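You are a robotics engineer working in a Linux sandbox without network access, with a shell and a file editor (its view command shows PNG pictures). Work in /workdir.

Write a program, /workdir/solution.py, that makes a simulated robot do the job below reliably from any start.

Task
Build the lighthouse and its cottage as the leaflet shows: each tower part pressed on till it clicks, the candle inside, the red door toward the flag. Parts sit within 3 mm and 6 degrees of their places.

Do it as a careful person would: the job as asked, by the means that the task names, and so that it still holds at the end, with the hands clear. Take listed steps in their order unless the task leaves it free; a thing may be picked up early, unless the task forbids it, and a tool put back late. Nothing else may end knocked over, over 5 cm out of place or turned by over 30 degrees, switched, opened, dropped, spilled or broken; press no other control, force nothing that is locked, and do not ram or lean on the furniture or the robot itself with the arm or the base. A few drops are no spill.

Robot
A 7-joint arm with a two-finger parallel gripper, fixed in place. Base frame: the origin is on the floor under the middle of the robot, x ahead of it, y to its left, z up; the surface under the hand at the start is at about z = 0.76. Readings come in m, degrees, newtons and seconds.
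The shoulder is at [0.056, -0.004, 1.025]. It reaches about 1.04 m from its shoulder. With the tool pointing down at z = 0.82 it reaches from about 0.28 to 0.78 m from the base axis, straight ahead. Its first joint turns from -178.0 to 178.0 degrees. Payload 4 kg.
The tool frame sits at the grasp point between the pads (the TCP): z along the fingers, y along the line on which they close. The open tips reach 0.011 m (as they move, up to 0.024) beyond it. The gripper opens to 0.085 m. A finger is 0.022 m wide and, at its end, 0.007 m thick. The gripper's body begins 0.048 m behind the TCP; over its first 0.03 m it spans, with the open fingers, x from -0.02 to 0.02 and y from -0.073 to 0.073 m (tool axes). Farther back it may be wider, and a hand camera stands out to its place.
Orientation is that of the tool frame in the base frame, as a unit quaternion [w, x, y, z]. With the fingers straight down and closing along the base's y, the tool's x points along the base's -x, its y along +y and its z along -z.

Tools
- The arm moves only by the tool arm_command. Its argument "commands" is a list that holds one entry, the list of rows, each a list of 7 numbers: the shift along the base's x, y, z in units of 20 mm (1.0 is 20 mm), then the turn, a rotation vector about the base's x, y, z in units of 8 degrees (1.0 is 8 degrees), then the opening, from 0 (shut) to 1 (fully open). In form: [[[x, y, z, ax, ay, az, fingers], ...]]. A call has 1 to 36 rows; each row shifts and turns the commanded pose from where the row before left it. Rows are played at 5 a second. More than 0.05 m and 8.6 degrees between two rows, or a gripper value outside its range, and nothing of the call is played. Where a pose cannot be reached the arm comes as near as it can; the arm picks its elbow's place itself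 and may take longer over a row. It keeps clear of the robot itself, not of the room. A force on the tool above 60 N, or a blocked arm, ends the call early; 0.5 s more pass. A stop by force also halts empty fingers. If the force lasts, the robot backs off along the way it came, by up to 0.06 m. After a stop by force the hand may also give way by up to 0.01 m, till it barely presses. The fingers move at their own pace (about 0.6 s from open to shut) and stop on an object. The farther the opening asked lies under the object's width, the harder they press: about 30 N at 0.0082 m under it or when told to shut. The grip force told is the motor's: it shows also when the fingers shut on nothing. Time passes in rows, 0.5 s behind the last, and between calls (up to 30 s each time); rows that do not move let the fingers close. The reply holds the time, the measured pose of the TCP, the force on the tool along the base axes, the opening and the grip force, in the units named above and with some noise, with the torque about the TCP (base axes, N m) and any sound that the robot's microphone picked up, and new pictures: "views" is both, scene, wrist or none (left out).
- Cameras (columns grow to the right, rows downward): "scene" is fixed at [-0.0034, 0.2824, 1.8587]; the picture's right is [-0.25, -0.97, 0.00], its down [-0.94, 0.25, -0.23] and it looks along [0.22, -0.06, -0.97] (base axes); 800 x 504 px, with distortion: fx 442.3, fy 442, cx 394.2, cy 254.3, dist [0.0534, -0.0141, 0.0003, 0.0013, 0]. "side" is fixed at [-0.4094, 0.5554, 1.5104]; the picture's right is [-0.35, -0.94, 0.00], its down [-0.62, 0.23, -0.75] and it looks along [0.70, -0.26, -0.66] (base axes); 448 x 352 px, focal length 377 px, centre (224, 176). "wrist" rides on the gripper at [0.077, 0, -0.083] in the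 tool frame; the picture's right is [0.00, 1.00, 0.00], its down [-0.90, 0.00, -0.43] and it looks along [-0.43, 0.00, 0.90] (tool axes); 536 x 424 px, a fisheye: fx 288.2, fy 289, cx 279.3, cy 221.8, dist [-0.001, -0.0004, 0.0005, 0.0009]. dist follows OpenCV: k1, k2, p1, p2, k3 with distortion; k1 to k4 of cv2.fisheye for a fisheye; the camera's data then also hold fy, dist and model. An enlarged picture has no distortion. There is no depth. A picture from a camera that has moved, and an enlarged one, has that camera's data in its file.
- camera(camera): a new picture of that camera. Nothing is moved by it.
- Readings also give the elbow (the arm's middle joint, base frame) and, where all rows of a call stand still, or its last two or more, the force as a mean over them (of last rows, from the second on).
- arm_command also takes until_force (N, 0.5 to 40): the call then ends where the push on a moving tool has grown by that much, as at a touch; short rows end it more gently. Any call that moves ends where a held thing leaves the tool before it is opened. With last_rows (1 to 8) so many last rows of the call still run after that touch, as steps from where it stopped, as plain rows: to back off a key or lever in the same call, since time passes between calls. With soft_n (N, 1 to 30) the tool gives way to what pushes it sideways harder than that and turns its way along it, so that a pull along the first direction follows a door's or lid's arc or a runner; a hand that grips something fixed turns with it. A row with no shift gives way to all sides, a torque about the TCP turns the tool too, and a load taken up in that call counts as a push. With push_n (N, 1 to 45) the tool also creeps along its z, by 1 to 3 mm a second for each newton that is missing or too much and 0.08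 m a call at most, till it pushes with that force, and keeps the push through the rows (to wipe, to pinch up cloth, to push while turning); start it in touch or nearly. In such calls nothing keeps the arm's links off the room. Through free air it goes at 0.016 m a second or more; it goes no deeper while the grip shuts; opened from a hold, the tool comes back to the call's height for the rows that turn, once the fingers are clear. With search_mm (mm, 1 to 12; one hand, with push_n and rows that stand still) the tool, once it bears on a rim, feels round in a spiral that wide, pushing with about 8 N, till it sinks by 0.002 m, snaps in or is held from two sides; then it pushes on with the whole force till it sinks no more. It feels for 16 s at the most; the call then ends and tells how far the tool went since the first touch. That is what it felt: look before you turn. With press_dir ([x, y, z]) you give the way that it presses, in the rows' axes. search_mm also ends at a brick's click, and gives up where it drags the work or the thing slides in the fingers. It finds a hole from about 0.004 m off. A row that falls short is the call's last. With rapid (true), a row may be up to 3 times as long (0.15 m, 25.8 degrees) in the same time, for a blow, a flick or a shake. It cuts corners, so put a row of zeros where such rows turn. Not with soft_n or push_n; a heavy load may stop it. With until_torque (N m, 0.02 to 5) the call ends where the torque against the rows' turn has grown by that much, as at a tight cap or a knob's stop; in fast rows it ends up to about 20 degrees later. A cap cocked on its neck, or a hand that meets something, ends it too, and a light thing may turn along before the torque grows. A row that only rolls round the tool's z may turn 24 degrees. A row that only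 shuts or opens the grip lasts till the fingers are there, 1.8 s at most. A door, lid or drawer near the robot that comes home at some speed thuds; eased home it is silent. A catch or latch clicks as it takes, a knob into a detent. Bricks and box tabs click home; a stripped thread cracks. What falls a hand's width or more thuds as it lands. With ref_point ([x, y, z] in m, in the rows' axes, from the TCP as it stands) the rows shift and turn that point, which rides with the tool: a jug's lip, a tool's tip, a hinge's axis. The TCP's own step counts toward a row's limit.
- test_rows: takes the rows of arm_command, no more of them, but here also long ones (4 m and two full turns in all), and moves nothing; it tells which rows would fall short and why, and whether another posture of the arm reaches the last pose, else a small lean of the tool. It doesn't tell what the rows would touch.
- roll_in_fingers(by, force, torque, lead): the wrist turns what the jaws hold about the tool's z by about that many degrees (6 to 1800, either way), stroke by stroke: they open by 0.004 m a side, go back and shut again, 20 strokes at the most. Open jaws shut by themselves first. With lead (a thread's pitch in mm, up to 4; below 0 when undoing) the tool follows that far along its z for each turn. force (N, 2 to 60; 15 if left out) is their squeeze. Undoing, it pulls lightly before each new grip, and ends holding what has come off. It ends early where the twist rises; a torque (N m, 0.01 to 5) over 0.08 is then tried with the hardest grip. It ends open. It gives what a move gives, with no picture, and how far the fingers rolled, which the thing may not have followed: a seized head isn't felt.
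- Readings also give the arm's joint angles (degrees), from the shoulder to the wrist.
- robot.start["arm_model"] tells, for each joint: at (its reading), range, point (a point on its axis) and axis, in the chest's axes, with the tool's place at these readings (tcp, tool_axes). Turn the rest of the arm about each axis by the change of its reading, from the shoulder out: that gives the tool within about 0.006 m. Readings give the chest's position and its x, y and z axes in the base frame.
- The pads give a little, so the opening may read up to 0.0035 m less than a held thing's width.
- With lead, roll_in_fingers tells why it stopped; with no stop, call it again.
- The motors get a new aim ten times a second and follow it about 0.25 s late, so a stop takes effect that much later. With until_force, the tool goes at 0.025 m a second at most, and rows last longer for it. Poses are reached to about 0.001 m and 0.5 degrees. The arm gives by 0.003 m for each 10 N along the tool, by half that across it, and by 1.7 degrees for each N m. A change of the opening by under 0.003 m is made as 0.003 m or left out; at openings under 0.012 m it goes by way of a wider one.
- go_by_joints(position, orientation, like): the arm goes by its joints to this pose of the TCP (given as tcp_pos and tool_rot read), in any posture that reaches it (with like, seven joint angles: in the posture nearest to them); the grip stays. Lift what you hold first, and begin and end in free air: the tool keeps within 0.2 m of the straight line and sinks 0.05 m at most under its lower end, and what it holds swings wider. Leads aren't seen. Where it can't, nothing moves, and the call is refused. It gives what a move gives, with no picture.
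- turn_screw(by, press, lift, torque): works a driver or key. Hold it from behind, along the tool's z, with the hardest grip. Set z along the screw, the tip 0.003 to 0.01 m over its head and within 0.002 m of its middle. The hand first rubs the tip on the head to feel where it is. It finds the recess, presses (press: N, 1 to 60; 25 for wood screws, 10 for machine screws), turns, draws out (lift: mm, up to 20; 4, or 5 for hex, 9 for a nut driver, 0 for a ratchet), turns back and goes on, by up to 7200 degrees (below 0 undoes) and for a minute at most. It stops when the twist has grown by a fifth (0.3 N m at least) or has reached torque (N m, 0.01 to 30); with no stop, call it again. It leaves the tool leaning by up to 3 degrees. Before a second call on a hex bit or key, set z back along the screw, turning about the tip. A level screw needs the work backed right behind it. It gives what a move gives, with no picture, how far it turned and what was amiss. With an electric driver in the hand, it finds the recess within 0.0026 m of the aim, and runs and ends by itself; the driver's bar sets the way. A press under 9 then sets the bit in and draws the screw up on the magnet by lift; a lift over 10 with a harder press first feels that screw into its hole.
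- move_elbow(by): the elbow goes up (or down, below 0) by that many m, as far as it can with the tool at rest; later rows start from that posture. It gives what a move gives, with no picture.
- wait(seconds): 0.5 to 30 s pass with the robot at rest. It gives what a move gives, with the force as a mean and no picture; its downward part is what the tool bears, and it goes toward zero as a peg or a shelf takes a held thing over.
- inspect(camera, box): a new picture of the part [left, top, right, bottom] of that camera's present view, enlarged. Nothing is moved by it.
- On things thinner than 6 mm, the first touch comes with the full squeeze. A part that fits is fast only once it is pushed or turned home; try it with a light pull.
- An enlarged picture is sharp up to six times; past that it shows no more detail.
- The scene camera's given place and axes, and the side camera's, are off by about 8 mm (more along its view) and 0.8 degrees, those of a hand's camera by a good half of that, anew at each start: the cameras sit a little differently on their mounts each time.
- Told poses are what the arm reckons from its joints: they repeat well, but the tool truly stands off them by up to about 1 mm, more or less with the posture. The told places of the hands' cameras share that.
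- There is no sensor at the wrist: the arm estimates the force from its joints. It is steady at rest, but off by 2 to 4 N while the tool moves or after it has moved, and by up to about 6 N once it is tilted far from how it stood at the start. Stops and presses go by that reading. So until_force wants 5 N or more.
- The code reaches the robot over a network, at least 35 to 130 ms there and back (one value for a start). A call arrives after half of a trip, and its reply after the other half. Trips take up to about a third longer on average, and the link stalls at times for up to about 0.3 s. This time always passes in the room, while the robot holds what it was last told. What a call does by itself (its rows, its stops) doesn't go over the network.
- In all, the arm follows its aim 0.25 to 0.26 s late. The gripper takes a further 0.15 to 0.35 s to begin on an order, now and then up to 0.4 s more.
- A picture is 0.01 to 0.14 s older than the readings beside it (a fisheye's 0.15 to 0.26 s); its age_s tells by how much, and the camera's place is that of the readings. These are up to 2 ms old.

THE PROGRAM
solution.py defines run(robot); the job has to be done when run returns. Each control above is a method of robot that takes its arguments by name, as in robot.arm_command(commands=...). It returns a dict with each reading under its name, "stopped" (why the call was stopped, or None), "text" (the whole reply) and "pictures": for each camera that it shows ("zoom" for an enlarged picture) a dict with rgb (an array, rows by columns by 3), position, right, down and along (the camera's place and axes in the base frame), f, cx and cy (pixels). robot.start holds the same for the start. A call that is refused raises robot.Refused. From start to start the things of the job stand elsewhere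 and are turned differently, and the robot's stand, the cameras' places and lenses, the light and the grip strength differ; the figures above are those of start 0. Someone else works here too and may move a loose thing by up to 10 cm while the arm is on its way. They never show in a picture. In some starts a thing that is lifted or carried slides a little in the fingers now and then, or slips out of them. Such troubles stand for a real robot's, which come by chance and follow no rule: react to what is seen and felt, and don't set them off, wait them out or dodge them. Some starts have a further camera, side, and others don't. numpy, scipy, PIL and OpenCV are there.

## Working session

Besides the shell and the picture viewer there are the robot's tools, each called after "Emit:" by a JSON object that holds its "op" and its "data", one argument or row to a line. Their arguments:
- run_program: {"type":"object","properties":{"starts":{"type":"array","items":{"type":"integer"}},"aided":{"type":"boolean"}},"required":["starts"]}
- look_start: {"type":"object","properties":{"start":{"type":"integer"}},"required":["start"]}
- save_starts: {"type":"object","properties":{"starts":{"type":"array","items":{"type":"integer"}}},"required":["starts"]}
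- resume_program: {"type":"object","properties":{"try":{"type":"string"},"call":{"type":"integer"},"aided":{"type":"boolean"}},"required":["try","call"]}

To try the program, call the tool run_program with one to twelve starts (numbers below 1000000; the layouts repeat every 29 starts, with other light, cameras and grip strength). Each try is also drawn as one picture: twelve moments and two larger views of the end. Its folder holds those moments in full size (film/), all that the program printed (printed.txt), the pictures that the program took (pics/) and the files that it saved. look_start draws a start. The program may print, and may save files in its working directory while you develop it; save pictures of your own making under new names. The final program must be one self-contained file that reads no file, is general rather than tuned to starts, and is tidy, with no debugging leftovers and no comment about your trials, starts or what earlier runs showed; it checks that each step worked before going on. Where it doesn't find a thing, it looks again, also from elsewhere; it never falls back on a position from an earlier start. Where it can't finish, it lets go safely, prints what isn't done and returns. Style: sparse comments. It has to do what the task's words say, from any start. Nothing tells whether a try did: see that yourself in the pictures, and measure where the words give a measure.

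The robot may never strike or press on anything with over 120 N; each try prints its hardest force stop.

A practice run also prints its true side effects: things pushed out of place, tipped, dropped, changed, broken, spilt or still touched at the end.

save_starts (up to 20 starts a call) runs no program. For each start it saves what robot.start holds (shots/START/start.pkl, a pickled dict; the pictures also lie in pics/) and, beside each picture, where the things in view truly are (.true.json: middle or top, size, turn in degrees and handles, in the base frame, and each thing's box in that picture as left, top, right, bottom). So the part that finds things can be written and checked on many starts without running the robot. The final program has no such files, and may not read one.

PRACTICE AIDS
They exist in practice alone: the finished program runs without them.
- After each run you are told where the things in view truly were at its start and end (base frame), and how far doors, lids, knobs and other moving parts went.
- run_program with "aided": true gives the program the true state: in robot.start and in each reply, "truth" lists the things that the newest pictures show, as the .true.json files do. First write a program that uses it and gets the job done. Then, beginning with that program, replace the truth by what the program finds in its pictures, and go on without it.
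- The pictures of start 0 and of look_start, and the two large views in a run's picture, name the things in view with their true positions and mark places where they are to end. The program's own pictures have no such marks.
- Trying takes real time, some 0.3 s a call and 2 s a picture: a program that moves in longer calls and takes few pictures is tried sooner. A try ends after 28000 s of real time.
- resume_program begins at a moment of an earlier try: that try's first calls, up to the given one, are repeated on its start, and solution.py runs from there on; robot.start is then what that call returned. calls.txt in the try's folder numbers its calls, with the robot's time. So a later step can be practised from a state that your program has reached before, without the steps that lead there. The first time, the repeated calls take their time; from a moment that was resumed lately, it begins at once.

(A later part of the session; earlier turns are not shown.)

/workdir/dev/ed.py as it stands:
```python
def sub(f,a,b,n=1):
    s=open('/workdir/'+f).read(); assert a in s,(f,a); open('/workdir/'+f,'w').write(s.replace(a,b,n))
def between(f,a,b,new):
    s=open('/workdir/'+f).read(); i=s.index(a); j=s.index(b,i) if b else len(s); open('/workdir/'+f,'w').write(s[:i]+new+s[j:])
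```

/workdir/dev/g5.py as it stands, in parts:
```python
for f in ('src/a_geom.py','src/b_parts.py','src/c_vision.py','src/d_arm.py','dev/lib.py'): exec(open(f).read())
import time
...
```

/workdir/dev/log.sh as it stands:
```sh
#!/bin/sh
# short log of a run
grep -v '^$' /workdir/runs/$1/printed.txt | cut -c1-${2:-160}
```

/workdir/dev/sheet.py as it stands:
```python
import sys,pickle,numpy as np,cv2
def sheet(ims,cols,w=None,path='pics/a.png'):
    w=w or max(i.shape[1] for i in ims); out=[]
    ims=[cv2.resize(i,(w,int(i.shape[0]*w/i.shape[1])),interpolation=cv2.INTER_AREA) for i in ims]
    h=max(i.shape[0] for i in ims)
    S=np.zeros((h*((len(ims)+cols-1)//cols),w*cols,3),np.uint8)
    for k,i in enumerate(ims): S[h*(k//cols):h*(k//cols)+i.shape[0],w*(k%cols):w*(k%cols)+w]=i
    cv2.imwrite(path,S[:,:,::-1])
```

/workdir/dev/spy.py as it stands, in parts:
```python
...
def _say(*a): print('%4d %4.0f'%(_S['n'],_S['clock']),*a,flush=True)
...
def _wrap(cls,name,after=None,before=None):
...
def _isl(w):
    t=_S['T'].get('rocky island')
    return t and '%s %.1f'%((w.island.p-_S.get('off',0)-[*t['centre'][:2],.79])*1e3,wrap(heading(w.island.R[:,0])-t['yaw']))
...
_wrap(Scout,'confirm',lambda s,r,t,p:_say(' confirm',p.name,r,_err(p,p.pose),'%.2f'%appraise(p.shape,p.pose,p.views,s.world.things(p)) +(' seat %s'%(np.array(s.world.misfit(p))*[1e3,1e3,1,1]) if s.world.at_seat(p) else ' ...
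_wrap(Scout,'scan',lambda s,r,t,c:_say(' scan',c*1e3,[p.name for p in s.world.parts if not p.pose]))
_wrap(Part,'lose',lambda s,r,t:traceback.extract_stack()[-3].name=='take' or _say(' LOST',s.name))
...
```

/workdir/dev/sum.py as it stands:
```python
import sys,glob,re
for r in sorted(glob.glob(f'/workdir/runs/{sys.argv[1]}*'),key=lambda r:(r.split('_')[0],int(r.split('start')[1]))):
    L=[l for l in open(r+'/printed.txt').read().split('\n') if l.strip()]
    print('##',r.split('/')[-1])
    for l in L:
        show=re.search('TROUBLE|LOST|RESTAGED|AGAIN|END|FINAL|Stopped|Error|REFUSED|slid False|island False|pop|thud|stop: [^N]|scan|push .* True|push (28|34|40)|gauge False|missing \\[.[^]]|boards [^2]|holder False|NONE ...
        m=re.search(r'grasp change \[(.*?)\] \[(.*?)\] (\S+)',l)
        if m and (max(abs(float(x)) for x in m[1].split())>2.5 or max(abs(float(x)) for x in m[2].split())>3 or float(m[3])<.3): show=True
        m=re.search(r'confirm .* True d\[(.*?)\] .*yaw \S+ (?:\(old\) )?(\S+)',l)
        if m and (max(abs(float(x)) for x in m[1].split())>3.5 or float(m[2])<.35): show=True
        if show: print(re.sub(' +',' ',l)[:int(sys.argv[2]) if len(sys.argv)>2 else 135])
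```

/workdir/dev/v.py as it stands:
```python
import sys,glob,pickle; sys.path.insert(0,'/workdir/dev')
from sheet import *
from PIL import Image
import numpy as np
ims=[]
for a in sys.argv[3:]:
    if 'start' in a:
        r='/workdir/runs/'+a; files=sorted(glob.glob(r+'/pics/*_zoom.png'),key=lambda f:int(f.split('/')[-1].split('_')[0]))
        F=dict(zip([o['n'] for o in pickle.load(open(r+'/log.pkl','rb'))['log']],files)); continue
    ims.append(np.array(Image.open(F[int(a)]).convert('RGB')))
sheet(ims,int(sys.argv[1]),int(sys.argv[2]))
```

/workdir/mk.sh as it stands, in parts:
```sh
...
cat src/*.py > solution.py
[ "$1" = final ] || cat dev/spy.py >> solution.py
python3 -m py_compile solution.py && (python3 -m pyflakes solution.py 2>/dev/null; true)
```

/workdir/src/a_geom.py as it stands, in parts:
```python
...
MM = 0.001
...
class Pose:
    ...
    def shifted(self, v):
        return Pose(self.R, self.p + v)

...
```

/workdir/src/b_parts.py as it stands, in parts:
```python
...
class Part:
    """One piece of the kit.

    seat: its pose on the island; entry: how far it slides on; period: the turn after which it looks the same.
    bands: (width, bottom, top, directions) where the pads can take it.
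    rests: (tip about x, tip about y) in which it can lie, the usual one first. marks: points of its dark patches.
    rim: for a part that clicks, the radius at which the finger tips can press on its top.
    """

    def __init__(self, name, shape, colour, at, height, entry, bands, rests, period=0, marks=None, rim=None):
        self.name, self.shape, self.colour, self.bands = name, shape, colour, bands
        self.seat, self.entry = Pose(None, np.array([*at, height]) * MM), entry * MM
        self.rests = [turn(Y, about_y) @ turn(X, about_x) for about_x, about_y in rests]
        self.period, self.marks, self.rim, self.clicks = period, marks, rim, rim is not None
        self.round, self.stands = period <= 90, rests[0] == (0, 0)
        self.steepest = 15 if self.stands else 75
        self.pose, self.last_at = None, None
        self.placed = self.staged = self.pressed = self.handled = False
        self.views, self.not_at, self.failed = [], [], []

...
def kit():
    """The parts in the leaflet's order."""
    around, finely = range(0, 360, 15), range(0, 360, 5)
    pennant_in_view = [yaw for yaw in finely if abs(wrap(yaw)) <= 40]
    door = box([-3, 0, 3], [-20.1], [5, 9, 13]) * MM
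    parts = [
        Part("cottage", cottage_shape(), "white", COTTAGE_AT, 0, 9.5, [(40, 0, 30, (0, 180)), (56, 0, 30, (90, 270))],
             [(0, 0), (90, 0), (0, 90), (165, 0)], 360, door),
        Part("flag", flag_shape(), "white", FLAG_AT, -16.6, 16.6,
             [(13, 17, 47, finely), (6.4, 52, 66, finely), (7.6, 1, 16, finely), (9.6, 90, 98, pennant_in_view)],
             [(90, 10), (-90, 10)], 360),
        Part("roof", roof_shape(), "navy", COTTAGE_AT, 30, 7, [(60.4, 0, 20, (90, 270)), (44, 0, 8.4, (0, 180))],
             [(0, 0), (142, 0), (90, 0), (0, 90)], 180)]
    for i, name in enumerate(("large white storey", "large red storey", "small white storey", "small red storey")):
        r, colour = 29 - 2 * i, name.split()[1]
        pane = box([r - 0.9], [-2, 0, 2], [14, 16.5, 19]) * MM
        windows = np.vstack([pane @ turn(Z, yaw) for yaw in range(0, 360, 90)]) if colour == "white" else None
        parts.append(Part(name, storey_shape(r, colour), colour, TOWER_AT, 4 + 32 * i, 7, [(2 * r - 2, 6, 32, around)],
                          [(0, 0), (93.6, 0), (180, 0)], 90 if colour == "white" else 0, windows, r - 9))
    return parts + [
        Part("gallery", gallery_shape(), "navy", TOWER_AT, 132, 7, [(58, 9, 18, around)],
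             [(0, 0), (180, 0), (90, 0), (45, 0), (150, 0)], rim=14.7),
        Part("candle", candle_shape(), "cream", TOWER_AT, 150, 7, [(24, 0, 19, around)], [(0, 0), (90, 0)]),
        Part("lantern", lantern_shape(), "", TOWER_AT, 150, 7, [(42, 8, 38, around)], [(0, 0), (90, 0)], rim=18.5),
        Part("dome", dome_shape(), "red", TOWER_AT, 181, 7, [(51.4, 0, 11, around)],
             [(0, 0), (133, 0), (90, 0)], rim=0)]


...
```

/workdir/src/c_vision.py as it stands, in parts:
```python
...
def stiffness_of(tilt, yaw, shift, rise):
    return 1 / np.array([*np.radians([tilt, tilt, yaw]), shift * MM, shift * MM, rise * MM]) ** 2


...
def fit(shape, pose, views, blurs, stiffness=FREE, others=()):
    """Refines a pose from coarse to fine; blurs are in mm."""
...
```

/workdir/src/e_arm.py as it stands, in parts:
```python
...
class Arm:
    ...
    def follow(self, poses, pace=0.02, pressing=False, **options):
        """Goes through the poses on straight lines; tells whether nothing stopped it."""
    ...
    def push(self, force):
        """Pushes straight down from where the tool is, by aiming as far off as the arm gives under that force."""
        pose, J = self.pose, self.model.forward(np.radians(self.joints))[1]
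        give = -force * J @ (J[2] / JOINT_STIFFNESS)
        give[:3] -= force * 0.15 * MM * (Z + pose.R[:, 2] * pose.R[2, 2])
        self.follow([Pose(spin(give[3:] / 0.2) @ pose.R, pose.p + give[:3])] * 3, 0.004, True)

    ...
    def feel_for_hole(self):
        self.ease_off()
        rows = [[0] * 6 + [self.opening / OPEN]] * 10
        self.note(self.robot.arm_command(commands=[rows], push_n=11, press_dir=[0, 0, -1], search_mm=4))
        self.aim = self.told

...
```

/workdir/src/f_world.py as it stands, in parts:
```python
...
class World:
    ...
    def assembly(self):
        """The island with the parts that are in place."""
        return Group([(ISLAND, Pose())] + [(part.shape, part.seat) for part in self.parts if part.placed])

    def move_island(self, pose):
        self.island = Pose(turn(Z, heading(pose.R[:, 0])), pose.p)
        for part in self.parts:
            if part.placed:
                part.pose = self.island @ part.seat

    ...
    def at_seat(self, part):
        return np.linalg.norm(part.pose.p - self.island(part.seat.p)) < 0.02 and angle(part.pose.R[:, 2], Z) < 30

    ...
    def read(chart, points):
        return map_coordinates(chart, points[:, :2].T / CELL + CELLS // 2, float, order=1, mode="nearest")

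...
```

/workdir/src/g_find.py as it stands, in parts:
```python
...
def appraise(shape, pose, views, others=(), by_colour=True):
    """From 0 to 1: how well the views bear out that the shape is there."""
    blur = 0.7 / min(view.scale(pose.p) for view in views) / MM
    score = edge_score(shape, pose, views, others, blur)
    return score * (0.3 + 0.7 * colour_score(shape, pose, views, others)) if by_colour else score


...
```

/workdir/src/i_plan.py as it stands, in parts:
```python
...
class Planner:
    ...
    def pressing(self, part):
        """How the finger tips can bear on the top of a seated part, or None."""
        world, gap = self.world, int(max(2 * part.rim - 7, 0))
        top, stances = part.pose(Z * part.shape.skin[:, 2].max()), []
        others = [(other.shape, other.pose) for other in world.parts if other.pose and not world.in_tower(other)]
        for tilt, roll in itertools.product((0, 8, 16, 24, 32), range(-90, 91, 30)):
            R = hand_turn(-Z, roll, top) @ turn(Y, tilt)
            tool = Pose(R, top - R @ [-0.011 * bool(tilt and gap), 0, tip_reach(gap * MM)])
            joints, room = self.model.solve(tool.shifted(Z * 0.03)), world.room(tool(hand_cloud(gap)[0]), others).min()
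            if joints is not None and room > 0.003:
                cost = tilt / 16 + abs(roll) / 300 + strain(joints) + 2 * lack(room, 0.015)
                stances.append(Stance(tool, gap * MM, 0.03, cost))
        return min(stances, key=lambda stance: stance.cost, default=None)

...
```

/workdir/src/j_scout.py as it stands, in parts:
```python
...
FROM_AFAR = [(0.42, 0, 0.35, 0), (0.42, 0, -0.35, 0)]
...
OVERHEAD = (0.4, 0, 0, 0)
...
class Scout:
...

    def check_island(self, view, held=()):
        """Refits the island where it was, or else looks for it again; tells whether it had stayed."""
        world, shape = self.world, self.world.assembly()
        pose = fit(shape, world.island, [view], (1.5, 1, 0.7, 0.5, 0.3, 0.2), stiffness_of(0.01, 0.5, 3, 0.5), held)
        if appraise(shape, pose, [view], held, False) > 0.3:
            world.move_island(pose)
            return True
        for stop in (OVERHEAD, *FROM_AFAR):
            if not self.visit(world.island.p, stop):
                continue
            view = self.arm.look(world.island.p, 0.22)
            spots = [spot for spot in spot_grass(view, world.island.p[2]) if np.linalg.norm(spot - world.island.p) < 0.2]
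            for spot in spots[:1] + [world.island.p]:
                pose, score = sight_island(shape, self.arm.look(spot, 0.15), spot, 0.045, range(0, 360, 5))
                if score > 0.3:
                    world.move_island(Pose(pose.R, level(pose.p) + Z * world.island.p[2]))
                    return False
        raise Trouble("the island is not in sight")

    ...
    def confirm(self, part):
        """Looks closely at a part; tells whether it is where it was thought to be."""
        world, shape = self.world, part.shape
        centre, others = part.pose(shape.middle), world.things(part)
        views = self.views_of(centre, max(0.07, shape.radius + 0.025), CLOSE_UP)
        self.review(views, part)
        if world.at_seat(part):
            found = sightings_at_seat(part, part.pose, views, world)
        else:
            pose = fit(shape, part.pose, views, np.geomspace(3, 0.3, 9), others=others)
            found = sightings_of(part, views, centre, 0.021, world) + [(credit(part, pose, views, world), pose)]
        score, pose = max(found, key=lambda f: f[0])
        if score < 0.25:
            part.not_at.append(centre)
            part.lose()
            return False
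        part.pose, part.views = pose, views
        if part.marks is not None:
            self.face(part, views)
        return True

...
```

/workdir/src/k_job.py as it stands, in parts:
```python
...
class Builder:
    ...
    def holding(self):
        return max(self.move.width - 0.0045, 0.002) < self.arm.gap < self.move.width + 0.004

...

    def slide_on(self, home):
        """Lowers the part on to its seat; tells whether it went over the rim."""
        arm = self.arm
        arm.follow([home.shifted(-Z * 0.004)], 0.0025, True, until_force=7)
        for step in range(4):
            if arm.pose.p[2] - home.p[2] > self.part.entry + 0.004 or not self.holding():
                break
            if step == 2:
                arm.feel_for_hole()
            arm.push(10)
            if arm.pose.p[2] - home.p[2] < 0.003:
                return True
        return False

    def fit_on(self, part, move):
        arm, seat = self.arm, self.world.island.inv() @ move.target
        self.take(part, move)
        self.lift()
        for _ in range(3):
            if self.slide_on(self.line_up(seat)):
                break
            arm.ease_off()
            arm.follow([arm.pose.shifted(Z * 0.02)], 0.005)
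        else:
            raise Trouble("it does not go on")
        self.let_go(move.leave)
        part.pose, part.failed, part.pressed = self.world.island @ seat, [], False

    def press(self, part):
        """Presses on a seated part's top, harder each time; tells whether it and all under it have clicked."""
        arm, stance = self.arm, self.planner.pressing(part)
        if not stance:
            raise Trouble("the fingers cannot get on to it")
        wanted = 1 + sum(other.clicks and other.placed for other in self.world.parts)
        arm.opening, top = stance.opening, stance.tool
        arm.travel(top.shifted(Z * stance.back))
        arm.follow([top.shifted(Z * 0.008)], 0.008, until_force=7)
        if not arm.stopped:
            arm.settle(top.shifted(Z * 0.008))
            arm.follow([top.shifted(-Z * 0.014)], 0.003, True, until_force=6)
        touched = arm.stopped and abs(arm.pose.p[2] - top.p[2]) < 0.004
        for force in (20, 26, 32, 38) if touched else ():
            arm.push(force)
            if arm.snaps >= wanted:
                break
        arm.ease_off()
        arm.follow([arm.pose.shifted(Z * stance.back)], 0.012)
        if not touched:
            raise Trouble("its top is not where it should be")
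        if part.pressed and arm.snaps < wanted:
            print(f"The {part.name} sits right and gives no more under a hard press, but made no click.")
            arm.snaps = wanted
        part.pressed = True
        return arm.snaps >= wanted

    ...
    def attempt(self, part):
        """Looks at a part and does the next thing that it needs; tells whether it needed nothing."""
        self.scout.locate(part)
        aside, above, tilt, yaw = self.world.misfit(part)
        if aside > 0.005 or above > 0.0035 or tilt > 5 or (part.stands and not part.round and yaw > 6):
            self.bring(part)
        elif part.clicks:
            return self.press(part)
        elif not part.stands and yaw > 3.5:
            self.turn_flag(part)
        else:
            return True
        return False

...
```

```bash
cd /workdir; sed -i 's/push .\* True|push (28|34|40)/FEEL|HEARD|no click|eased|push (26|32|38)/' dev/sum.py; python3 dev/sum.py 017 170 | awk '/^##/{n=0} n++<24'
```

```text
## 017_start1
 76 132 to_seat NONE 0.1s
 92 156 grasp change [ 2.1 0.3 -1.6] [-2.7 9.2 2.5] 0.31 d[ -4.6 0.2 -12. ] tilt 81.3/94 yaw -156/-154.0
 98 165 RESTAGED flag
 130 224 FEEL [-1.5 1.7 -2.3] F [-1.7 -3.4 7.7]
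 132 226 eased [-1.5 1.6 -2.4] F [-0.8 -4. 9.5]
 154 261 eased [-12.6 16.2 63.2] F [-0.8 0.8 4.9]
 222 358 eased [0.4 0.4 1.5] F [ 0.2 -0.6 4.4]
 236 380 push 26 [ 0.1 -0.1 -0.3] -> [-0.7 0.3 -1.9] 0.2 F [-0.7 -1.4 21.9] gap 35.0
 237 382 stop: row 4: the held thing left the tool heard: None F [0.0, 0.2, 2.7] gap 0.0327
 286 449 push 26 [-0. -0.5 -0.3] -> [-0.2 -0.9 -1.5] 0.3 F [-1.9 0.2 22.4] gap 29.3
 332 512 push 26 [ 0.3 0.8 -0.1] -> [-0.2 0. -1.2] 0.4 F [ 0.3 1.6 23.7] gap 25.5
 380 582 push 26 [-0.1 -0.9 -1. ] -> [ 0.2 -0.5 -1.8] 0.4 F [ 0.7 2.2 22.2] gap 21.7
 381 583 stop: row 4: the held thing left the tool heard: None F [1.7, 0.1, 1.1] gap 0.0308
 424 648 push 26 [0.2 0.3 1. ] -> [ 0.3 -0. -0.1] 0.4 F [-0.6 0.6 24.1] gap 22.8
 510 763 push 26 [-0.1 -0.4 -0.9] -> [-0. -0.3 -2. ] 0.3 F [ 0.6 2. 23.3] gap 30.0
 511 765 stop: row 4: the held thing left the tool heard: None F [-0.7, 0.5, 3.3] gap 0.0293
 561 833 push 26 [ 0.7 0.4 -1.2] -> [ 0.2 0. -1.9] 0.4 F [-0.7 0.6 24.5] gap 0.0
 575 855 END cpu 69 []
 575 855 FINAL cot 1/-0/0/0 fla 1/-1/0/-1 roo 2/0/0/0 lws 1/-1/0/0 lrs 1/0/0/0 sws 1/0/0/-1 srs 1/0/0/0 gal 1/1/0/0 can 1/0/0/0 lan 1/1/0/0 dom 1/-0/0/0
## 017_start3
 40 88 TROUBLE in attempt : it has moved
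 46 96 LOST cottage
 52 103 scan [751. 169.4 769.1] ['cottage']
 93 164 to_seat NONE 0.1s
 116 198 RESTAGED flag
 142 236 eased [-0. 0.8 4.5] F [ 4.3 -2.1 -0.2]
 143 253 FEEL [-0. -6.3 -2.8] F [1.7 0.5 6.5]
 145 256 eased [-0.1 -5.9 -2.9] F [3.2 1. 7.2]
 169 290 grasp change [-2. -0.1 2.9] [ 0.5 -0.3 0.1] 0.38 d[-1.8 -0.6 -3.4] tilt 0.7/0 yaw 47/47.0
 174 298 eased [-0.9 -0.3 2.1] F [ 1.3 2.6 -3.6]
 211 358 eased [-0.7 -0.3 -0.3] F [3.9 2.9 0.9]
 263 435 push 26 [-0. -0.7 -1.1] -> [ 0.2 -1.6 -2. ] 0.7 F [ 4. -0.5 20.5] gap 33.3
 308 503 push 26 [ 0.1 -0. -1.2] -> [ 0.1 -0.9 -2.1] 0.4 F [ 2.6 -1.6 22.9] gap 28.3
 309 504 stop: row 3: the held thing left the tool heard: None F [2.0, -0.7, 1.1] gap 0.0263
 356 573 push 26 [ 0.2 0. -0.5] -> [-0.2 0. -1.6] 0.7 F [ 3.7 -1. 22. ] gap 25.2
 386 618 eased [ 0.4 -0.5 1.8] F [ 3.7 1.6 -1.7]
 401 642 eased [-0.1 -0.6 -1.4] F [ 4.7 -0.1 1.8]
 447 708 push 26 [-0.3 -0.1 1. ] -> [-0.3 -0.5 0. ] 0.9 F [ 4.9 2.6 21.5] gap 22.1
 535 830 push 26 [ 0.4 -0.1 -0.9] -> [-0.1 -0.1 -1.7] 0.8 F [ 4.5 2.4 19.9] gap 30.5
 568 875 eased [0.1 0.6 1.9] F [ 4.8 -1.3 -0.6]
 583 899 push 26 [-0.2 0.1 -1.2] -> [-0.7 -0.2 -2. ] 0.6 F [ 3.9 0.6 21.2] gap 0.0
 591 912 END cpu 73 []
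 591 912 FINAL cot 1/-0/0/0 fla 1/-1/0/-2 roo 1/0/0/-1 lws 1/0/0/-1 lrs 1/0/0/0 sws 1/0/0/0 srs 1/0/0/0 gal 1/1/0/0 can 1/0/0/0 lan 1/1/0/0 dom 1/-0/0/0
## 017_start4
 87 162 grasp change [ 0.2 0.1 -2.6] [-0.2 -0.1 0.3] 0.50 d[-4.9 3.8 -0.2] tilt 0.7/1 yaw -143/-125.0
 96 191 FEEL [ 0.1 -6. -0.6] F [-1.1 12.3 8.1]
 98 193 eased [-0.1 -6.3 -0.6] F [-0.6 12.5 8.5]
 213 365 push 26 [-0.3 0.5 -1.4] -> [-1. 0.5 -2.1] 0.5 F [-0.8 1.7 21.4] gap 33.1
 214 366 stop: row 4: the held thing left the tool heard: None F [-1.4, 0.4, 0.2] gap 0.0323
 262 436 push 26 [-0.7 -0.3 -1. ] -> [-0.8 0.2 -2. ] 0.5 F [ 0.5 3.1 22.3] gap 30.0
 355 568 push 26 [-0. 0.5 -1.8] -> [ 0.1 0.2 -2.6] 0.5 F [-2. 0.8 21.7] gap 21.7
 356 569 stop: row 4: the held thing left the tool heard: None F [-0.7, 1.4, -0.9] gap 0.0308
 404 639 push 26 [-0.7 -0.1 0.1] -> [-0.5 -0.1 -0.4] 0.5 F [ 2.4 2.7 22.2] gap 22.0
 533 825 push 26 [ 0.3 -0.2 -1.2] -> [-0.1 -0.7 -2.5] 0.4 F [-0.8 1.9 21.7] gap 0.0
 549 852 END cpu 71 []
 549 852 FINAL cot 1/-0/0/0 fla 2/-1/0/-2 roo 1/0/0/0 lws 2/0/0/0 lrs 2/0/0/0 sws 2/0/0/1 srs 2/0/0/0 gal 2/1/0/0 can 2/0/0/0 lan 2/1/0/0 dom 2/-0/0/0
## 017_start9
 74 135 to_seat NONE 0.1s
 93 166 RESTAGED flag
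 115 203 grasp change [-1.8 0.5 -2.1] [ 5.4 1.9 -4.9] 0.28 d[ 2.3 0.6 -1.3] tilt 1.5/1 yaw 132/142.0
 118 207 grasp change [-1.7 0.4 -1.9] [ 6.6 -1.9 -7.2] 0.52 d[ 0.8 -1.4 -1.1] tilt 2.0/2 yaw 135/135.0
 126 234 FEEL [-2.3 -1.9 -1.7] F [5.7 3.2 4.7]
 128 237 eased [-2.4 -2. -1.6] F [5. 3.1 5. ]
 259 421 push 26 [ 0.1 -0. -1.7] -> [-0.3 -0.3 -2.9] 0.8 F [ 0.7 2.5 21.9] gap 34.5
 260 422 stop: row 3: the held thing left the tool heard: None F [-1.2, 2.8, 0.7] gap 0.0327
 301 483 push 26 [-0.7 0.3 -1.3] -> [-0.3 0.1 -2.3] 0.4 F [ 0. 3.2 20.7] gap 29.7
 348 550 push 26 [-0.6 -0.3 -1.6] -> [-0.5 -0.1 -2.6] 0.5 F [ 2.6 3.8 20.7] gap 25.5
 386 605 LOST candle
 393 618 push 26 [-1. 0.2 -1.4] -> [-1.6 0.7 -1.7] 0.4 F [-0.8 2. 21.9] gap 12.9
 394 620 stop: row 4: the held thing left the tool heard: None F [-0.4, 2.8, -0.3] gap 0.0207
 414 648 grasp change [0.1 0.4 5.1] [ 0.2 0.8 -0. ] 0.38 d[ 0.9 -1.1 0.8] tilt 0.7/1 yaw -24/164.0
 442 688 push 26 [ 0.2 0.2 -0.4] -> [ 0.2 0.1 -1.2] 0.3 F [ 0.2 2. 20.4] gap 22.8
 450 696 scan [599.6 106.4 769.7] ['candle']
 517 790 eased [-2.1 -1.2 1.2] F [ 2.3 2.8 -1.8]
 535 816 push 26 [ 0.1 -0.3 -2. ] -> [ 0.1 -0.1 -2.9] 0.7 F [ 1. 1.8 21.3] gap 31.5
 536 817 stop: row 4: the held thing left the tool heard: pop F [0.4, 1.2, -0.4] gap 0.0237
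 584 885 push 26 [-0.3 0.4 -1.7] -> [-1. 0.2 -2.7] 0.5 F [ 0.4 1.8 22.2] gap 0.0
 599 912 END cpu 72 []
 599 912 FINAL cot 1/-0/0/0 fla 1/-1/0/-1 roo 1/0/0/0 lws 1/-1/0/1 lrs 1/0/0/0 sws 1/0/0/-1 srs 1/0/0/0 gal 1/1/0/0 can 1/0/0/0 lan 1/-0/0/0 dom 1/-0/0/0
## 017_start10
 40 88 to_seat NONE 0.0s
 63 119 RESTAGED cottage
 244 391 push 26 [ 0.6 -0.2 -2.9] -> [ 0.7 -0.5 -4.2] 0.7 F [ 2.6 0.9 21.4] gap 34.1
 294 462 push 26 [-0.1 -0.6 -2.6] -> [-0.4 -0.8 -3.6] 0.5 F [ 1.8 -0.1 20.8] gap 29.9
 340 526 push 26 [ 0.2 0.3 -2.2] -> [ 0.1 -0.2 -3. ] 0.4 F [ 3.1 2.6 19.4] gap 24.9
 386 590 push 26 [-0.6 -0.7 -2.5] -> [-0.5 -0.6 -3.5] 0.6 F [ 1.7 2.5 20.8] gap 21.6
 429 652 push 26 [-0.2 -0. -0.9] -> [-0.4 -0.2 -1.8] 0.6 F [ 2. 0.2 23.4] gap 22.9
 508 765 push 26 [-0. -0.5 -2.4] -> [-0.1 -0.8 -2.9] 0.7 F [ 1.9 1.2 23.7] gap 29.3
 510 767 stop: row 3: the held thing left the tool heard: None F [0.5, 1.0, -0.1] gap 0.0312
 540 809 eased [-0.8 -1. 1.2] F [2.3 1.1 3.3]
 568 856 END cpu 76 []
 568 856 FINAL cot 2/-0/0/-1 fla 1/-1/0/1 roo 2/0/0/-1 lws 1/0/0/-1 lrs 1/0/0/0 sws 1/0/0/0 srs 1/0/0/0 gal 1/1/0/0 can 1/0/0/0 lan 1/1/0/0 dom 1/-0/0/0
## 017_start19
 213 338 push 26 [-0.6 -0.8 -1.1] -> [-1. -0.6 -1.7] 0.6 F [ 1. -0.2 22.4] gap 33.9
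 214 340 stop: row 3: the held thing left the tool heard: None F [-0.5, -1.1, 2.0] gap 0.0328
 261 404 push 26 [-0.4 -0.5 -0.8] -> [-0.5 -1.1 -1.8] 0.3 F [ 0.1 -1.4 23.9] gap 30.0
 308 469 push 26 [ 0.2 0.1 -1. ] -> [ 0.7 -0.1 -1.9] 0.4 F [-0.1 -1.4 22. ] gap 25.7
 352 533 push 26 [-0.2 0.1 0.2] -> [-0.7 -0.3 -0.8] 0.8 F [ 0.3 -2.6 22.3] gap 21.1
 402 604 push 26 [ 0.2 -0.3 1.5] -> [-0. -0.2 0.6] 0.6 F [ 1.8 1. 19.7] gap 22.6
 410 614 to_seat NONE 0.0s
 430 651 RESTAGED candle
 519 779 push 26 [-0.2 0.1 -0.5] -> [ 0.1 -0.4 -1.6] 0.5 F [-0.5 -1.8 20.7] gap 30.8
 571 855 push 26 [-0. -0.2 -0.2] -> [-0.3 -0.6 -1.2] 0.5 F [ 0.6 -1.1 22.9] gap 0.0
 588 881 END cpu 78 []
 588 881 FINAL cot 1/-0/0/-1 fla 1/-1/0/0 roo 1/0/0/-1 lws 0/0/0/-1 lrs 0/0/0/0 sws 0/0/0/-1 srs 0/0/0/0 gal 0/1/0/0 can 1/0/0/0 lan 0/1/0/0 dom 0/-0/0/0
```

```bash
cd /workdir; for r in runs/017*; do echo "## $r"; grep -v '^$' $r/printed.txt | grep -B8 -A2 'turned flag' | grep -E 'confirm|took|in hand|move' | sed 's/d\[[^]]*\]//; s/tool err.*q/q/' | cut -c1-130; done; dev/log.sh 017_start9 170 | grep -E 'push|press|heard' | tail -32
```

```text
## runs/017_start1
 140  241  confirm flag True  tilt 0.3/0 yaw -139/-140.0 0.49 seat [  4.3  -0.9   0.3 101.9]
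 140  241  move w10 pitch 0 tip [ 0.  0. 87.] | tilt 0 roll -135 op 27 c0.24 | tilt 0 roll -33 op 27 c0.00 | 4.21
 150  256  took gap 9.5
 151  256    in hand 0.53 guess yaw -139  tilt 0.2/0 yaw -139/-140.0 rel -41 F [-0.7  0.5  0.8]
 153  260    in hand 0.42 guess yaw -37  tilt 0.6/0 yaw -36/-36.0 rel -40 F [-0.8  0.9  4.8]
 162  272  confirm flag True  tilt 0.1/0 yaw -37/-36.0 0.53 seat [ 4.6 -0.8  0.1  0.2]
## runs/017_start10
 140  234  confirm flag True  tilt 0.3/0 yaw -160/-161.0 0.51 seat [  0.9   0.7   0.3 117. ]
 140  234  move w10 pitch 0 tip [ 0.  0. 87.] | tilt 0 roll 122 op 27 c0.02 | tilt 0 roll -121 op 27 c0.06 | 4.29
 149  250  took gap 9.7
 150  250    in hand 0.55 guess yaw -161  tilt 0.4/1 yaw -162/-161.0 rel 39 F [ 0.4  1.3 -0.1]
 152  259    in hand 0.48 guess yaw -43  tilt 1.4/1 yaw -62/-62.0 rel 21 F [1.6 0.7 0.7]
 154  261    in hand 0.49 guess yaw -44  tilt 1.5/2 yaw -43/-43.0 rel 21 F [ 1.8 -0.3 -1. ]
 163  276  confirm flag True  tilt 0.1/0 yaw -43/-42.0 0.52 seat [0.7 1.1 0.1 0.6]
## runs/017_start19
 111  189  confirm flag True  tilt 0.4/0 yaw 30/31.0 0.51 seat [ 0.2 -0.4  0.4 76.6]
 111  189  move w10 pitch 0 tip [ 0.  0. 87.] | tilt 0 roll 18 op 27 c0.00 | tilt 0 roll -59 op 27 c0.00 | 2.97
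 119  201  took gap 9.0
 120  201    in hand 0.44 guess yaw 31  tilt 0.2/0 yaw 37/36.0 rel -24 F [-0.4 -0.3 -1.1]
 122  205    in hand 0.46 guess yaw -46  tilt 0.7/1 yaw -46/-46.0 rel -23 F [ 0.2 -1.4  4. ]
 132  220  confirm flag True  tilt 0.5/0 yaw -46/-46.0 0.43 seat [ 1.1 -2.1  0.5  0.6]
## runs/017_start3
## runs/017_start4
 106  208  confirm flag True  tilt 0.4/0 yaw -125/-126.0 0.46 seat [  4.5  -0.2   0.4 101.9]
 106  208  move w10 pitch 0 tip [ 0.  0. 87.] | tilt 0 roll -120 op 27 c0.06 | tilt 0 roll -19 op 27 c0.00 | 3.59
 117  225  took gap 9.5
 118  225    in hand 0.52 guess yaw -125  tilt 0.3/0 yaw -125/-126.0 rel -40 F [-0.3  1.7 -0.1]
 120  229    in hand 0.45 guess yaw -23  tilt 0.7/1 yaw -21/-22.0 rel -39 F [-1.   1.2 -0.6]
 122  232    in hand 0.46 guess yaw -23  tilt 1.6/2 yaw -22/-23.0 rel -39 F [-1.5  1.5  0.4]
 131  244  confirm flag True  tilt 0.2/0 yaw -26/-25.0 0.48 seat [ 4.2 -1.1  0.2  3.4]
## runs/017_start9
 347  549    push 20 [ 0.3  0.6 -1.2] -> [-0.6 -0.3 -1.6] 0.4 F [ 0.3  1.  17.5] gap 25.2
 348  550    stop: None heard: snap F [2.6, 3.8, 20.7] gap 0.0255
 348  550    push 26 [-0.6 -0.3 -1.6] -> [-0.5 -0.1 -2.6] 0.5 F [ 2.6  3.8 20.7] gap 25.5
 350  553  press True 3
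 377  593    push 10 [0.2 0.  1.2] -> [0.3 0.  0.9] 0.2 F [-1.   1.4  7.6] gap 44.1
 386  605  pressing tilt 0 roll 0 c0.00
 392  616    push 20 [-0.8  0.8 -0.6] -> [-1.   0.2 -1.4] 0.5 F [ 0.   0.9 15. ] gap 21.9
 393  618    stop: None heard: snap F [-0.8, 2.0, 21.9] gap 0.0129
 393  618    push 26 [-1.   0.2 -1.4] -> [-1.6  0.7 -1.7] 0.4 F [-0.8  2.  21.9] gap 12.9
 394  620    stop: row 4: the held thing left the tool heard: None F [-0.4, 2.8, -0.3] gap 0.0207
 395  621  press True 4
 423  660    push 10 [-0.   0.5  1.1] -> [0.1 0.6 0.9] 0.4 F [0.9 1.5 7.5] gap 57.6
 432  673  pressing tilt 0 roll 0 c0.00
 441  686    push 20 [0.6 0.6 0.1] -> [ 0.2  0.2 -0.4] 0.3 F [-1.   2.9 17.6] gap 22.8
 442  688    stop: None heard: snap F [0.2, 2.0, 20.4] gap 0.0228
 442  688    push 26 [ 0.2  0.2 -0.4] -> [ 0.2  0.1 -1.2] 0.3 F [ 0.2  2.  20.4] gap 22.8
 444  690  press True 5
 478  734    push 10 [-0.2  0.1 -0.9] -> [-0.5  0.1 -1.1] 0.6 F [0.4 0.8 8.2] gap 23.7
 516  788    push 10 [-0.4 -0.   0.9] -> [-1.7 -0.7  1. ] 0.6 F [0.8 2.8 6.6] gap 41.1
 525  800  pressing tilt 0 roll 0 c0.00
 534  814    push 20 [ 0.5  0.1 -1.1] -> [ 0.1 -0.3 -2. ] 0.4 F [ 1.   1.  15.9] gap 31.2
 535  816    stop: None heard: snap F [1.0, 1.8, 21.3] gap 0.0315
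 535  816    push 26 [ 0.1 -0.3 -2. ] -> [ 0.1 -0.1 -2.9] 0.7 F [ 1.   1.8 21.3] gap 31.5
 536  817    stop: row 4: the held thing left the tool heard: pop F [0.4, 1.2, -0.4] gap 0.0237
 537  818    stop: None heard: snap F [-0.7, 0.0, -2.3] gap 0.03
 537  818  press True 6
 565  858    push 10 [ 0.3 -0.8  0.9] -> [ 0.2 -0.8  0.7] 0.4 F [-1.   1.8  9.8] gap 51.3
 574  870  pressing tilt 0 roll 0 c0.00
 583  884    push 20 [ 0.3  0.7 -1. ] -> [-0.3  0.4 -1.7] 0.3 F [ 0.5  1.7 18. ] gap 0.0
 584  885    stop: None heard: snap F [0.4, 1.8, 22.2] gap 0.0
 584  885    push 26 [-0.3  0.4 -1.7] -> [-1.   0.2 -2.7] 0.5 F [ 0.4  1.8 22.2] gap 0.0
 586  888  press True 7
```

```bash
cd /workdir; dev/log.sh 017_start9 170 | grep -E 'confirm' | cut -c1-60 | tr '\n' '|' | sed 's/  */ /g' | cut -c1-1500; for s in 1 3 4 9; do echo "## $s"; dev/log.sh 017_start$s 150 | awk '/== flag/{f=1} /== roof/{f=0} f' | grep -E 'to_seat w|grasp ch|lined|push|FEEL|slid|eased|stop'; done
```

```text
 37 81 confirm cottage True d[ 0.8 -0.3 0.3] tilt 0.4/0| 68 126 confirm cottage True d[ 0.4 -0.5 0.7] tilt 0.7/0| 74 135 confirm flag True d[0.2 0.3 0. ] tilt 90.1/90 yaw| 99 176 confirm flag True d[ 1.2 -1.5 0.4] tilt 90.3/90 | 138 252 confirm flag True d[ 0.9 -1.1 0.5] tilt 0.2/0 ya| 171 295 confirm flag True d[ 0.4 -0.6 0.5] tilt 0.4/0 ya| 177 305 confirm roof True d[0.2 0.1 0.4] tilt 0.3/0 yaw 1| 209 348 confirm roof True d[ 0.5 -1.1 0.5] tilt 0.5/0 ya| 215 359 confirm large white storey True d[ 1. -1. 0.2]| 249 406 confirm large white storey True d[ 0.9 -1. 0.3]| 267 433 confirm large red storey True d[ 1.6 -1.6 0.8] t| 294 471 confirm large red storey True d[ 1.1 -0.9 -0. ] t| 309 495 confirm small white storey True d[ 1.1 -1. 0.9]| 340 537 confirm small white storey True d[ 0.2 -0.7 0.4]| 356 562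 confirm small red storey True d[ 1.4 -1. 0.7] t| 386 605 confirm small red storey True d[ 0.9 -0.7 0.3] t| 401 630 confirm gallery True d[ 0.5 -0.6 -0.4] tilt 0.2/0| 432 673 confirm gallery True d[ 1. -0.7 -0.2] tilt 0.4/0| 456 706 confirm candle True d[ 0.1 -0.7 0.7] tilt 0.5/0 | 487 747 confirm candle True d[ 1. -0.3 -0.1] tilt 0.9/0 | 493 758 confirm lantern True d[ 0.1 -0.3 -0.4] tilt 0.4/0| 525 800 confirm lantern True d[ 0.5 -0.9 -0.1] tilt 0.5/0| 543 827 confirm dome True d[ 0.4 -0.8 -0.1] tilt 0.2/0 ya| 574 870 confirm dome True d[ 0.1 -0.8 -0.3] tilt 0.2/0 ya| 592 898 confirm flag True d[ 1. -1.1 -0.5] tilt 0.2/0 ya| 599 912 confirm roof True d[ 0.6 -1.1 0.2] tilt 0.5
## 1
  92  156  grasp change [ 2.1  0.3 -1.6] [-2.7  9.2  2.5] 0.31 d[ -4.6   0.2 -12. ] tilt 81.3/94 yaw -156/-154.0
 104  172  to_seat w13 pitch 60 tip [ 0. -2. 35.] | tilt 30 roll -78 op 31 c0.03 | tilt 60 roll -77 op 31 c0.00 | 3.73 0.3s
 118  194  grasp change [-0.   0.3  0.6] [0.2 1.2 0.5] 0.50 d[-0.9  0.7  0.8] tilt 1.3/1 yaw -142/-141.0
 121  196  grasp change [-0.1 -0.3 -0.1] [0.3 0.3 0.2] 0.46 d[-0.2  1.2  0.5] tilt 0.1/2 yaw -142/-140.0
 125  200  lined up [ 0.8  0.4 21.1] 0.5 F [-0.5 -1.6  2.2]
 127  204    push 10 [ 1.4  0.4 15.4] -> [ 0.3 -0.2 10.2] 0.2 F [0.6 0.8 2.6] gap 12.9
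 128  205    push 10 [ 0.3 -0.2 10.2] -> [ 0.2 -0.6  6. ] 0.4 F [1.3 2.  3.3] gap 12.9
 130  224    FEEL [-1.5  1.7 -2.3] F [-1.7 -3.4  7.7]
 131  225    push 10 [-1.5  1.7 -2.3] -> [-1.5  1.7 -2.4] 3.7 F [-1.5 -3.4 17.4] gap 12.5
 131  225  slid True [-1.5  1.7 -2.4] F [-1.5 -3.4 17.4]
 132  226    eased [-1.5  1.6 -2.4] F [-0.8 -4.   9.5]
 154  261    eased [-12.6  16.2  63.2] F [-0.8  0.8  4.9]
## 3
 110  190  grasp change [ 0.4 -0.1 -2. ] [ 0.1  0.5 -0.2] 0.43 d[-1.7  0.5 -6. ] tilt 90.1/89 yaw 90/90.0
 122  206  to_seat w13 pitch 45 tip [-0. -1. 33.] | tilt 45 roll -11 op 31 c0.05 | tilt 45 roll -83 op 31 c0.00 | 3.21 0.1s
 134  225  grasp change [-0.7  0.1 -0.5] [-0.1  0.6 -0.8] 0.53 d[-1.9  0.1  0.6] tilt 0.9/0 yaw 49/46.0
 137  228  grasp change [0.  0.4 0.3] [-0.5  0.5 -0.4] 0.56 d[-1.6  0.4  0.2] tilt 0.8/0 yaw 49/46.0
 138  230  lined up [ 0.2 -0.  20.2] 0.4 F [ 2.7 -0.2  1.1]
 140  233    push 10 [ 0.2  0.3 14.3] -> [-0.4  0.4  9.1] 0.3 F [6.9 1.5 0.2] gap 12.9
 141  235    push 10 [-0.4  0.4  9.1] -> [-0.2  0.4  4.4] 0.3 F [5.8 0.8 0.7] gap 12.9
 142  236    eased [-0.   0.8  4.5] F [ 4.3 -2.1 -0.2]
 143  253    FEEL [-0.  -6.3 -2.8] F [1.7 0.5 6.5]
 144  255    push 10 [-0.  -6.3 -2.8] -> [-0.  -6.1 -3. ] 1.3 F [ 1.9  0.6 15.4] gap 12.3
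 144  255  slid True [-0.  -6.1 -3. ] F [ 1.9  0.6 15.4]
 145  256    eased [-0.1 -5.9 -2.9] F [3.2 1.  7.2]
 153  270  to_seat w13 pitch 30 tip [ 6. -2. 29.] | tilt 30 roll 2 op 31 c0.00 | tilt 30 roll -5 op 31 c0.00 | 1.30 0.9s
 166  287  grasp change [ 0.4 -0.2 -0.8] [-0.6 -0.4  0.9] 0.39 d[-1.3 -0.2 -0.3] tilt 0.1/0 yaw 47/47.0
 169  290  grasp change [-2.  -0.1  2.9] [ 0.5 -0.3  0.1] 0.38 d[-1.8 -0.6 -3.4] tilt 0.7/0 yaw 47/47.0
 170  292  lined up [ 0.3 -0.  20.7] 0.3 F [ 1.6 -0.3 -2. ]
 172  296    push 10 [-0.3  0.6 11.7] -> [-0.8  0.1  6.5] 0.5 F [ 2.7  2.3 -1. ] gap 12.9
 173  298    push 10 [-0.8  0.1  6.5] -> [-0.9 -0.1  2.4] 0.5 F [ 1.9  3.7 -1.3] gap 12.9
 173  298  slid True [-0.9 -0.1  2.4] F [ 1.9  3.7 -1.3]
 174  298    eased [-0.9 -0.3  2.1] F [ 1.3  2.6 -3.6]
## 4
  71  138  to_seat w13 pitch 60 tip [ 0.  0. 28.] | tilt 30 roll -76 op 24 c0.43 | tilt 60 roll -87 op 31 c0.00 | 5.09 0.9s
  87  162  grasp change [ 0.2  0.1 -2.6] [-0.2 -0.1  0.3] 0.50 d[-4.9  3.8 -0.2] tilt 0.7/1 yaw -143/-125.0
  90  165  grasp change [ 0.4  0.1 -0.3] [-0.3 -0.1 -0.3] 0.55 d[-4.8  3.  -0.5] tilt 0.2/0 yaw -142/-125.0
  91  166  lined up [-0.1 -0.1 21.3] 0.2 F [-3.   2.  -0.3]
  93  170    push 10 [-0.2 -0.7 16. ] -> [ 0.  -0.8 15.8] 0.3 F [-2.3  0.8  8.3] gap 12.9
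  94  171    push 10 [ 0.  -0.8 15.8] -> [-0.4 -0.9 10.3] 0.5 F [-2.   2.4  0.9] gap 12.9
  96  191    FEEL [ 0.1 -6.  -0.6] F [-1.1 12.3  8.1]
  97  192    push 10 [ 0.1 -6.  -0.6] -> [ 0.1 -6.1 -0.7] 1.5 F [-1.  12.9 16.9] gap 12.9
  97  192  slid True [ 0.1 -6.1 -0.7] F [-1.  12.9 16.9]
  98  193    eased [-0.1 -6.3 -0.6] F [-0.6 12.5  8.5]
## 9
  86  155  grasp change [-0.3  0.2 -0.2] [-0.4 -0.5  0.2] 0.58 d[ 1.1 -1.6 -0.4] tilt 90.4/90 yaw -150/-151.0
  99  176  to_seat w13 pitch 45 tip [-0.  1. 28.] | tilt 46 roll 61 op 31 c0.12 | tilt 45 roll 3 op 31 c0.29 | 4.28 1.4s
 115  203  grasp change [-1.8  0.5 -2.1] [ 5.4  1.9 -4.9] 0.28 d[ 2.3  0.6 -1.3] tilt 1.5/1 yaw 132/142.0
 118  207  grasp change [-1.7  0.4 -1.9] [ 6.6 -1.9 -7.2] 0.52 d[ 0.8 -1.4 -1.1] tilt 2.0/2 yaw 135/135.0
 121  210  lined up [ 0.  -0.1 20.5] 0.2 F [ 2.   2.1 -3. ]
 123  214    push 10 [ 0.   0.5 12.8] -> [0.1 0.1 8.2] 0.3 F [ 3.2  3.6 -1.9] gap 12.9
 124  215    push 10 [0.1 0.1 8.2] -> [0.2 0.1 5. ] 0.3 F [3.4 3.8 0.2] gap 12.9
 126  234    FEEL [-2.3 -1.9 -1.7] F [5.7 3.2 4.7]
 127  236    push 10 [-2.3 -1.9 -1.7] -> [-2.3 -2.  -1.8] 2.3 F [ 5.7  3.2 14. ] gap 12.3
 127  236  slid True [-2.3 -2.  -1.8] F [ 5.7  3.2 14. ]
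 128  237    eased [-2.4 -2.  -1.6] F [5.  3.1 5. ]
 138  252  to_seat w13 pitch 30 tip [-0. -6. 29.] | tilt 30 roll -1 op 31 c0.01 | tilt 30 roll 13 op 31 c0.00 | 1.33 0.9s
 152  271  grasp change [-0.6  0.7 -0. ] [-0.2 -0.2  0.6] 0.46 d[ 0.6 -1.1 -0.6] tilt 0.4/1 yaw 139/139.0
 155  274  grasp change [-0.   0.  -0.2] [-0.1 -0.1 -0.1] 0.42 d[ 0.  -1.3 -0.5] tilt 0.2/1 yaw 140/140.0
 159  278  lined up [ 0.4  0.1 20.8] 0.4 F [ 0.3  0.2 -1.9]
 161  281    push 10 [ 0.1 -0.4 15.1] -> [-0.8 -0.6  8.4] 0.3 F [ 2.1  2.6 -0.4] gap 12.9
 162  282    push 10 [-0.8 -0.6  8.4] -> [-1.1 -0.6  2.9] 0.2 F [4.1 3.8 0.9] gap 12.9
 162  282  slid True [-1.1 -0.6  2.9] F [4.1 3.8 0.9]
```

```bash
cd /workdir; python3 dev/v.py 3 480 017_start9 215 356 386 401 432 525
```

```text
(no output)
```

View /workdir/pics/a.png

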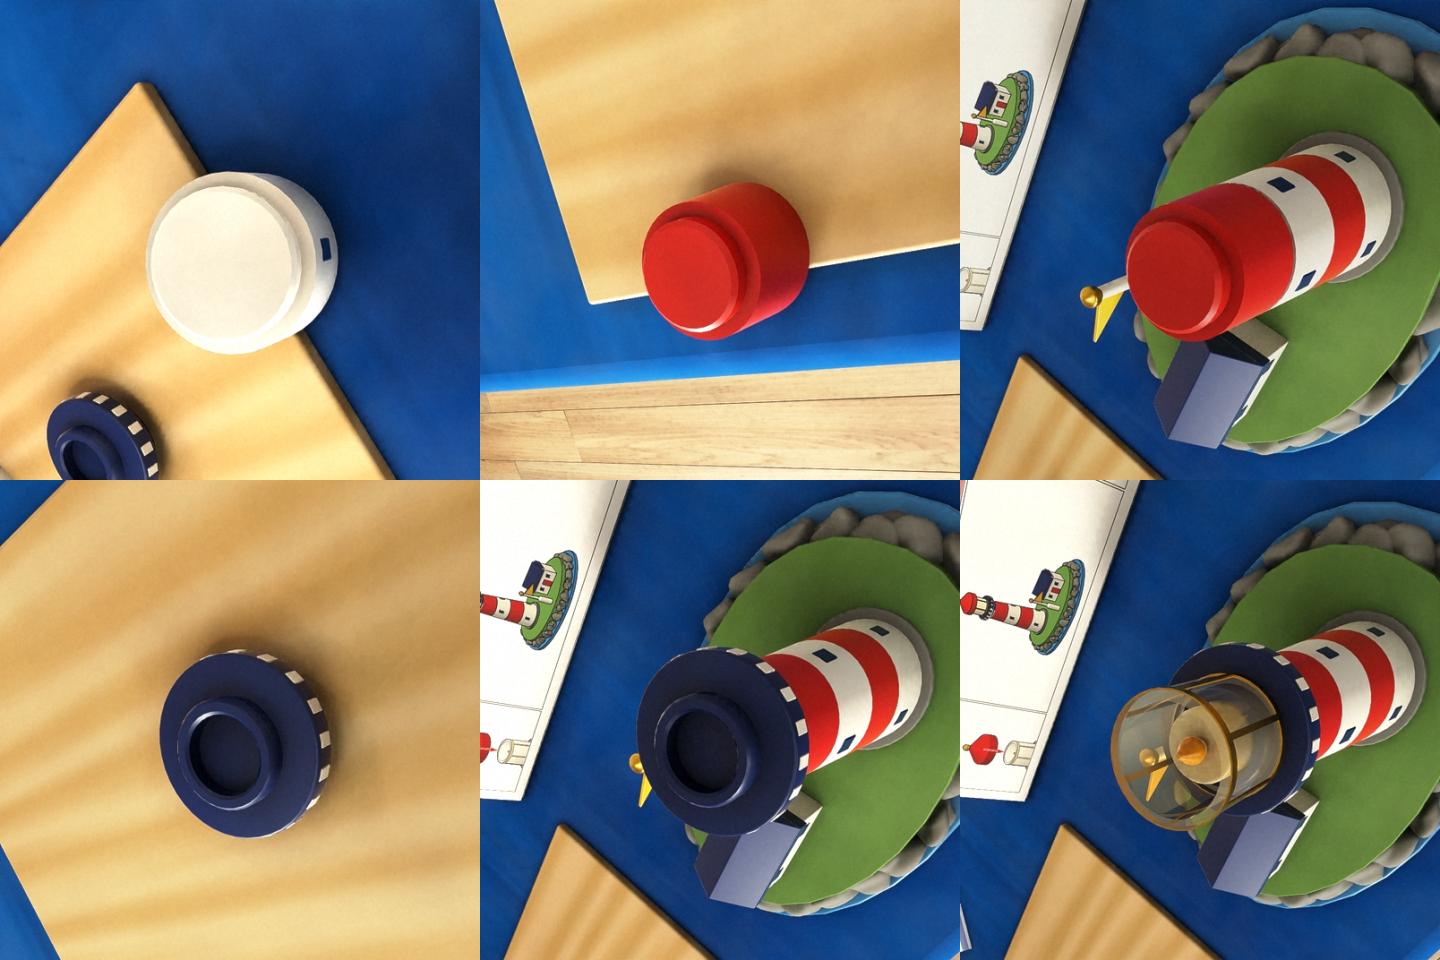

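```bash
cd /workdir; cat > /tmp/e.py <<'E'
exec(open('/workdir/dev/ed.py').read())
f='src/b_parts.py'
sub(f,"rim: for a part that clicks, the radius at which the finger tips can press on its top.","press_gap: for a part that clicks, the opening at which the finger tips bear on its top.")
sub(f,"marks=None, rim=None):","marks=None, press_gap=None):")
sub(f,"self.period, self.marks, self.rim, self.clicks = period, marks, rim, rim is not None","self.period, self.marks, self.press_gap, self.clicks = period, marks, press_gap, press_gap is not None")
sub(f,"windows, r - 9))","windows, 0))")
sub(f,"rim=14.7","press_gap=22"); sub(f,"rim=18.5","press_gap=30"); sub(f,"rim=0","press_gap=0")
f='src/i_plan.py'
sub(f,"int(max(2 * part.rim - 7, 0))","part.press_gap")
sub(f,"""        top, stances = part.pose(Z * part.shape.skin[:, 2].max()), []
""","""        skin, stances = part.shape.skin, []
        top, flat = part.pose(Z * skin[:, 2].max()), skin[skin[:, 2] > skin[:, 2].max() - MM, 0].max() > 0.005
""")
sub(f,"bool(tilt and gap)","bool(tilt and flat)")
f='src/k_job.py'
between(f,"    def slide_on(","    def fit_on(",'''    def slide_on(self, home):
        """Lowers the part on to its seat; tells whether it went all the way."""
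        arm, entry, stuck = self.arm, self.part.entry, 0
        arm.follow([home.shifted(-Z * 0.004)], 0.0025, True, until_force=7)
        for _ in range(10):
            before = arm.pose.p[2] - home.p[2]
            if before > entry + 0.004 or stuck > 3 or not self.holding():
                break
            arm.push(11)
            height = arm.pose.p[2] - home.p[2]
            if height > before - 0.0015:
                if height < 0.003:
                    return True
                stuck += 1
                if stuck == 2 and height > entry - 0.003:
                    arm.feel_for_hole()
        return False

''')
sub(f,"(20, 26, 32, 38)","(27, 33, 39, 45)")
sub(f,"if aside > 0.005 or above > 0.0035 or tilt > 5","if max(aside, above) > 0.0035 or tilt > 5")
f='src/j_scout.py'
between(f,"    def check_island(","        for stop in (OVERHEAD, *FROM_AFAR):",'''    def refit_island(self, views, others):
        """Follows a small shift of the island; tells whether the views show it there."""
        world, shape = self.world, self.world.assembly()
        pose = fit(shape, world.island, views, (2, 1.5, 1, 0.7, 0.5, 0.3, 0.2), stiffness_of(0.01, 0.5, 3, 0.5), others)
        seen = appraise(shape, pose, views, others, False) > 0.3
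        if seen:
            world.move_island(pose)
        return seen

    def check_island(self, view, held=()):
        """Refits the island where it was, or else looks for it again; tells whether it had stayed."""
        world, shape = self.world, self.world.assembly()
        if self.refit_island([view], held):
            return True
''')
sub(f,"""        part.pose, part.views = pose, views
""","""        part.pose, part.views = pose, views
        if world.at_seat(part):
            self.refit_island(views, [(shape, pose)])
""")
sub('dev/spy.py',"_wrap(Scout,'scan'","_wrap(Scout,'refit_island',lambda s,r,t,v,o:len(v)>1 and _say('  refit',r,_isl(s.world)))\n_wrap(Scout,'scan'")
sub('dev/sum.py',"push (26|32|38)","push (33|39|45)|refit False")
E
python3 /tmp/e.py && ./mk.sh
```

```text
(no output)
```

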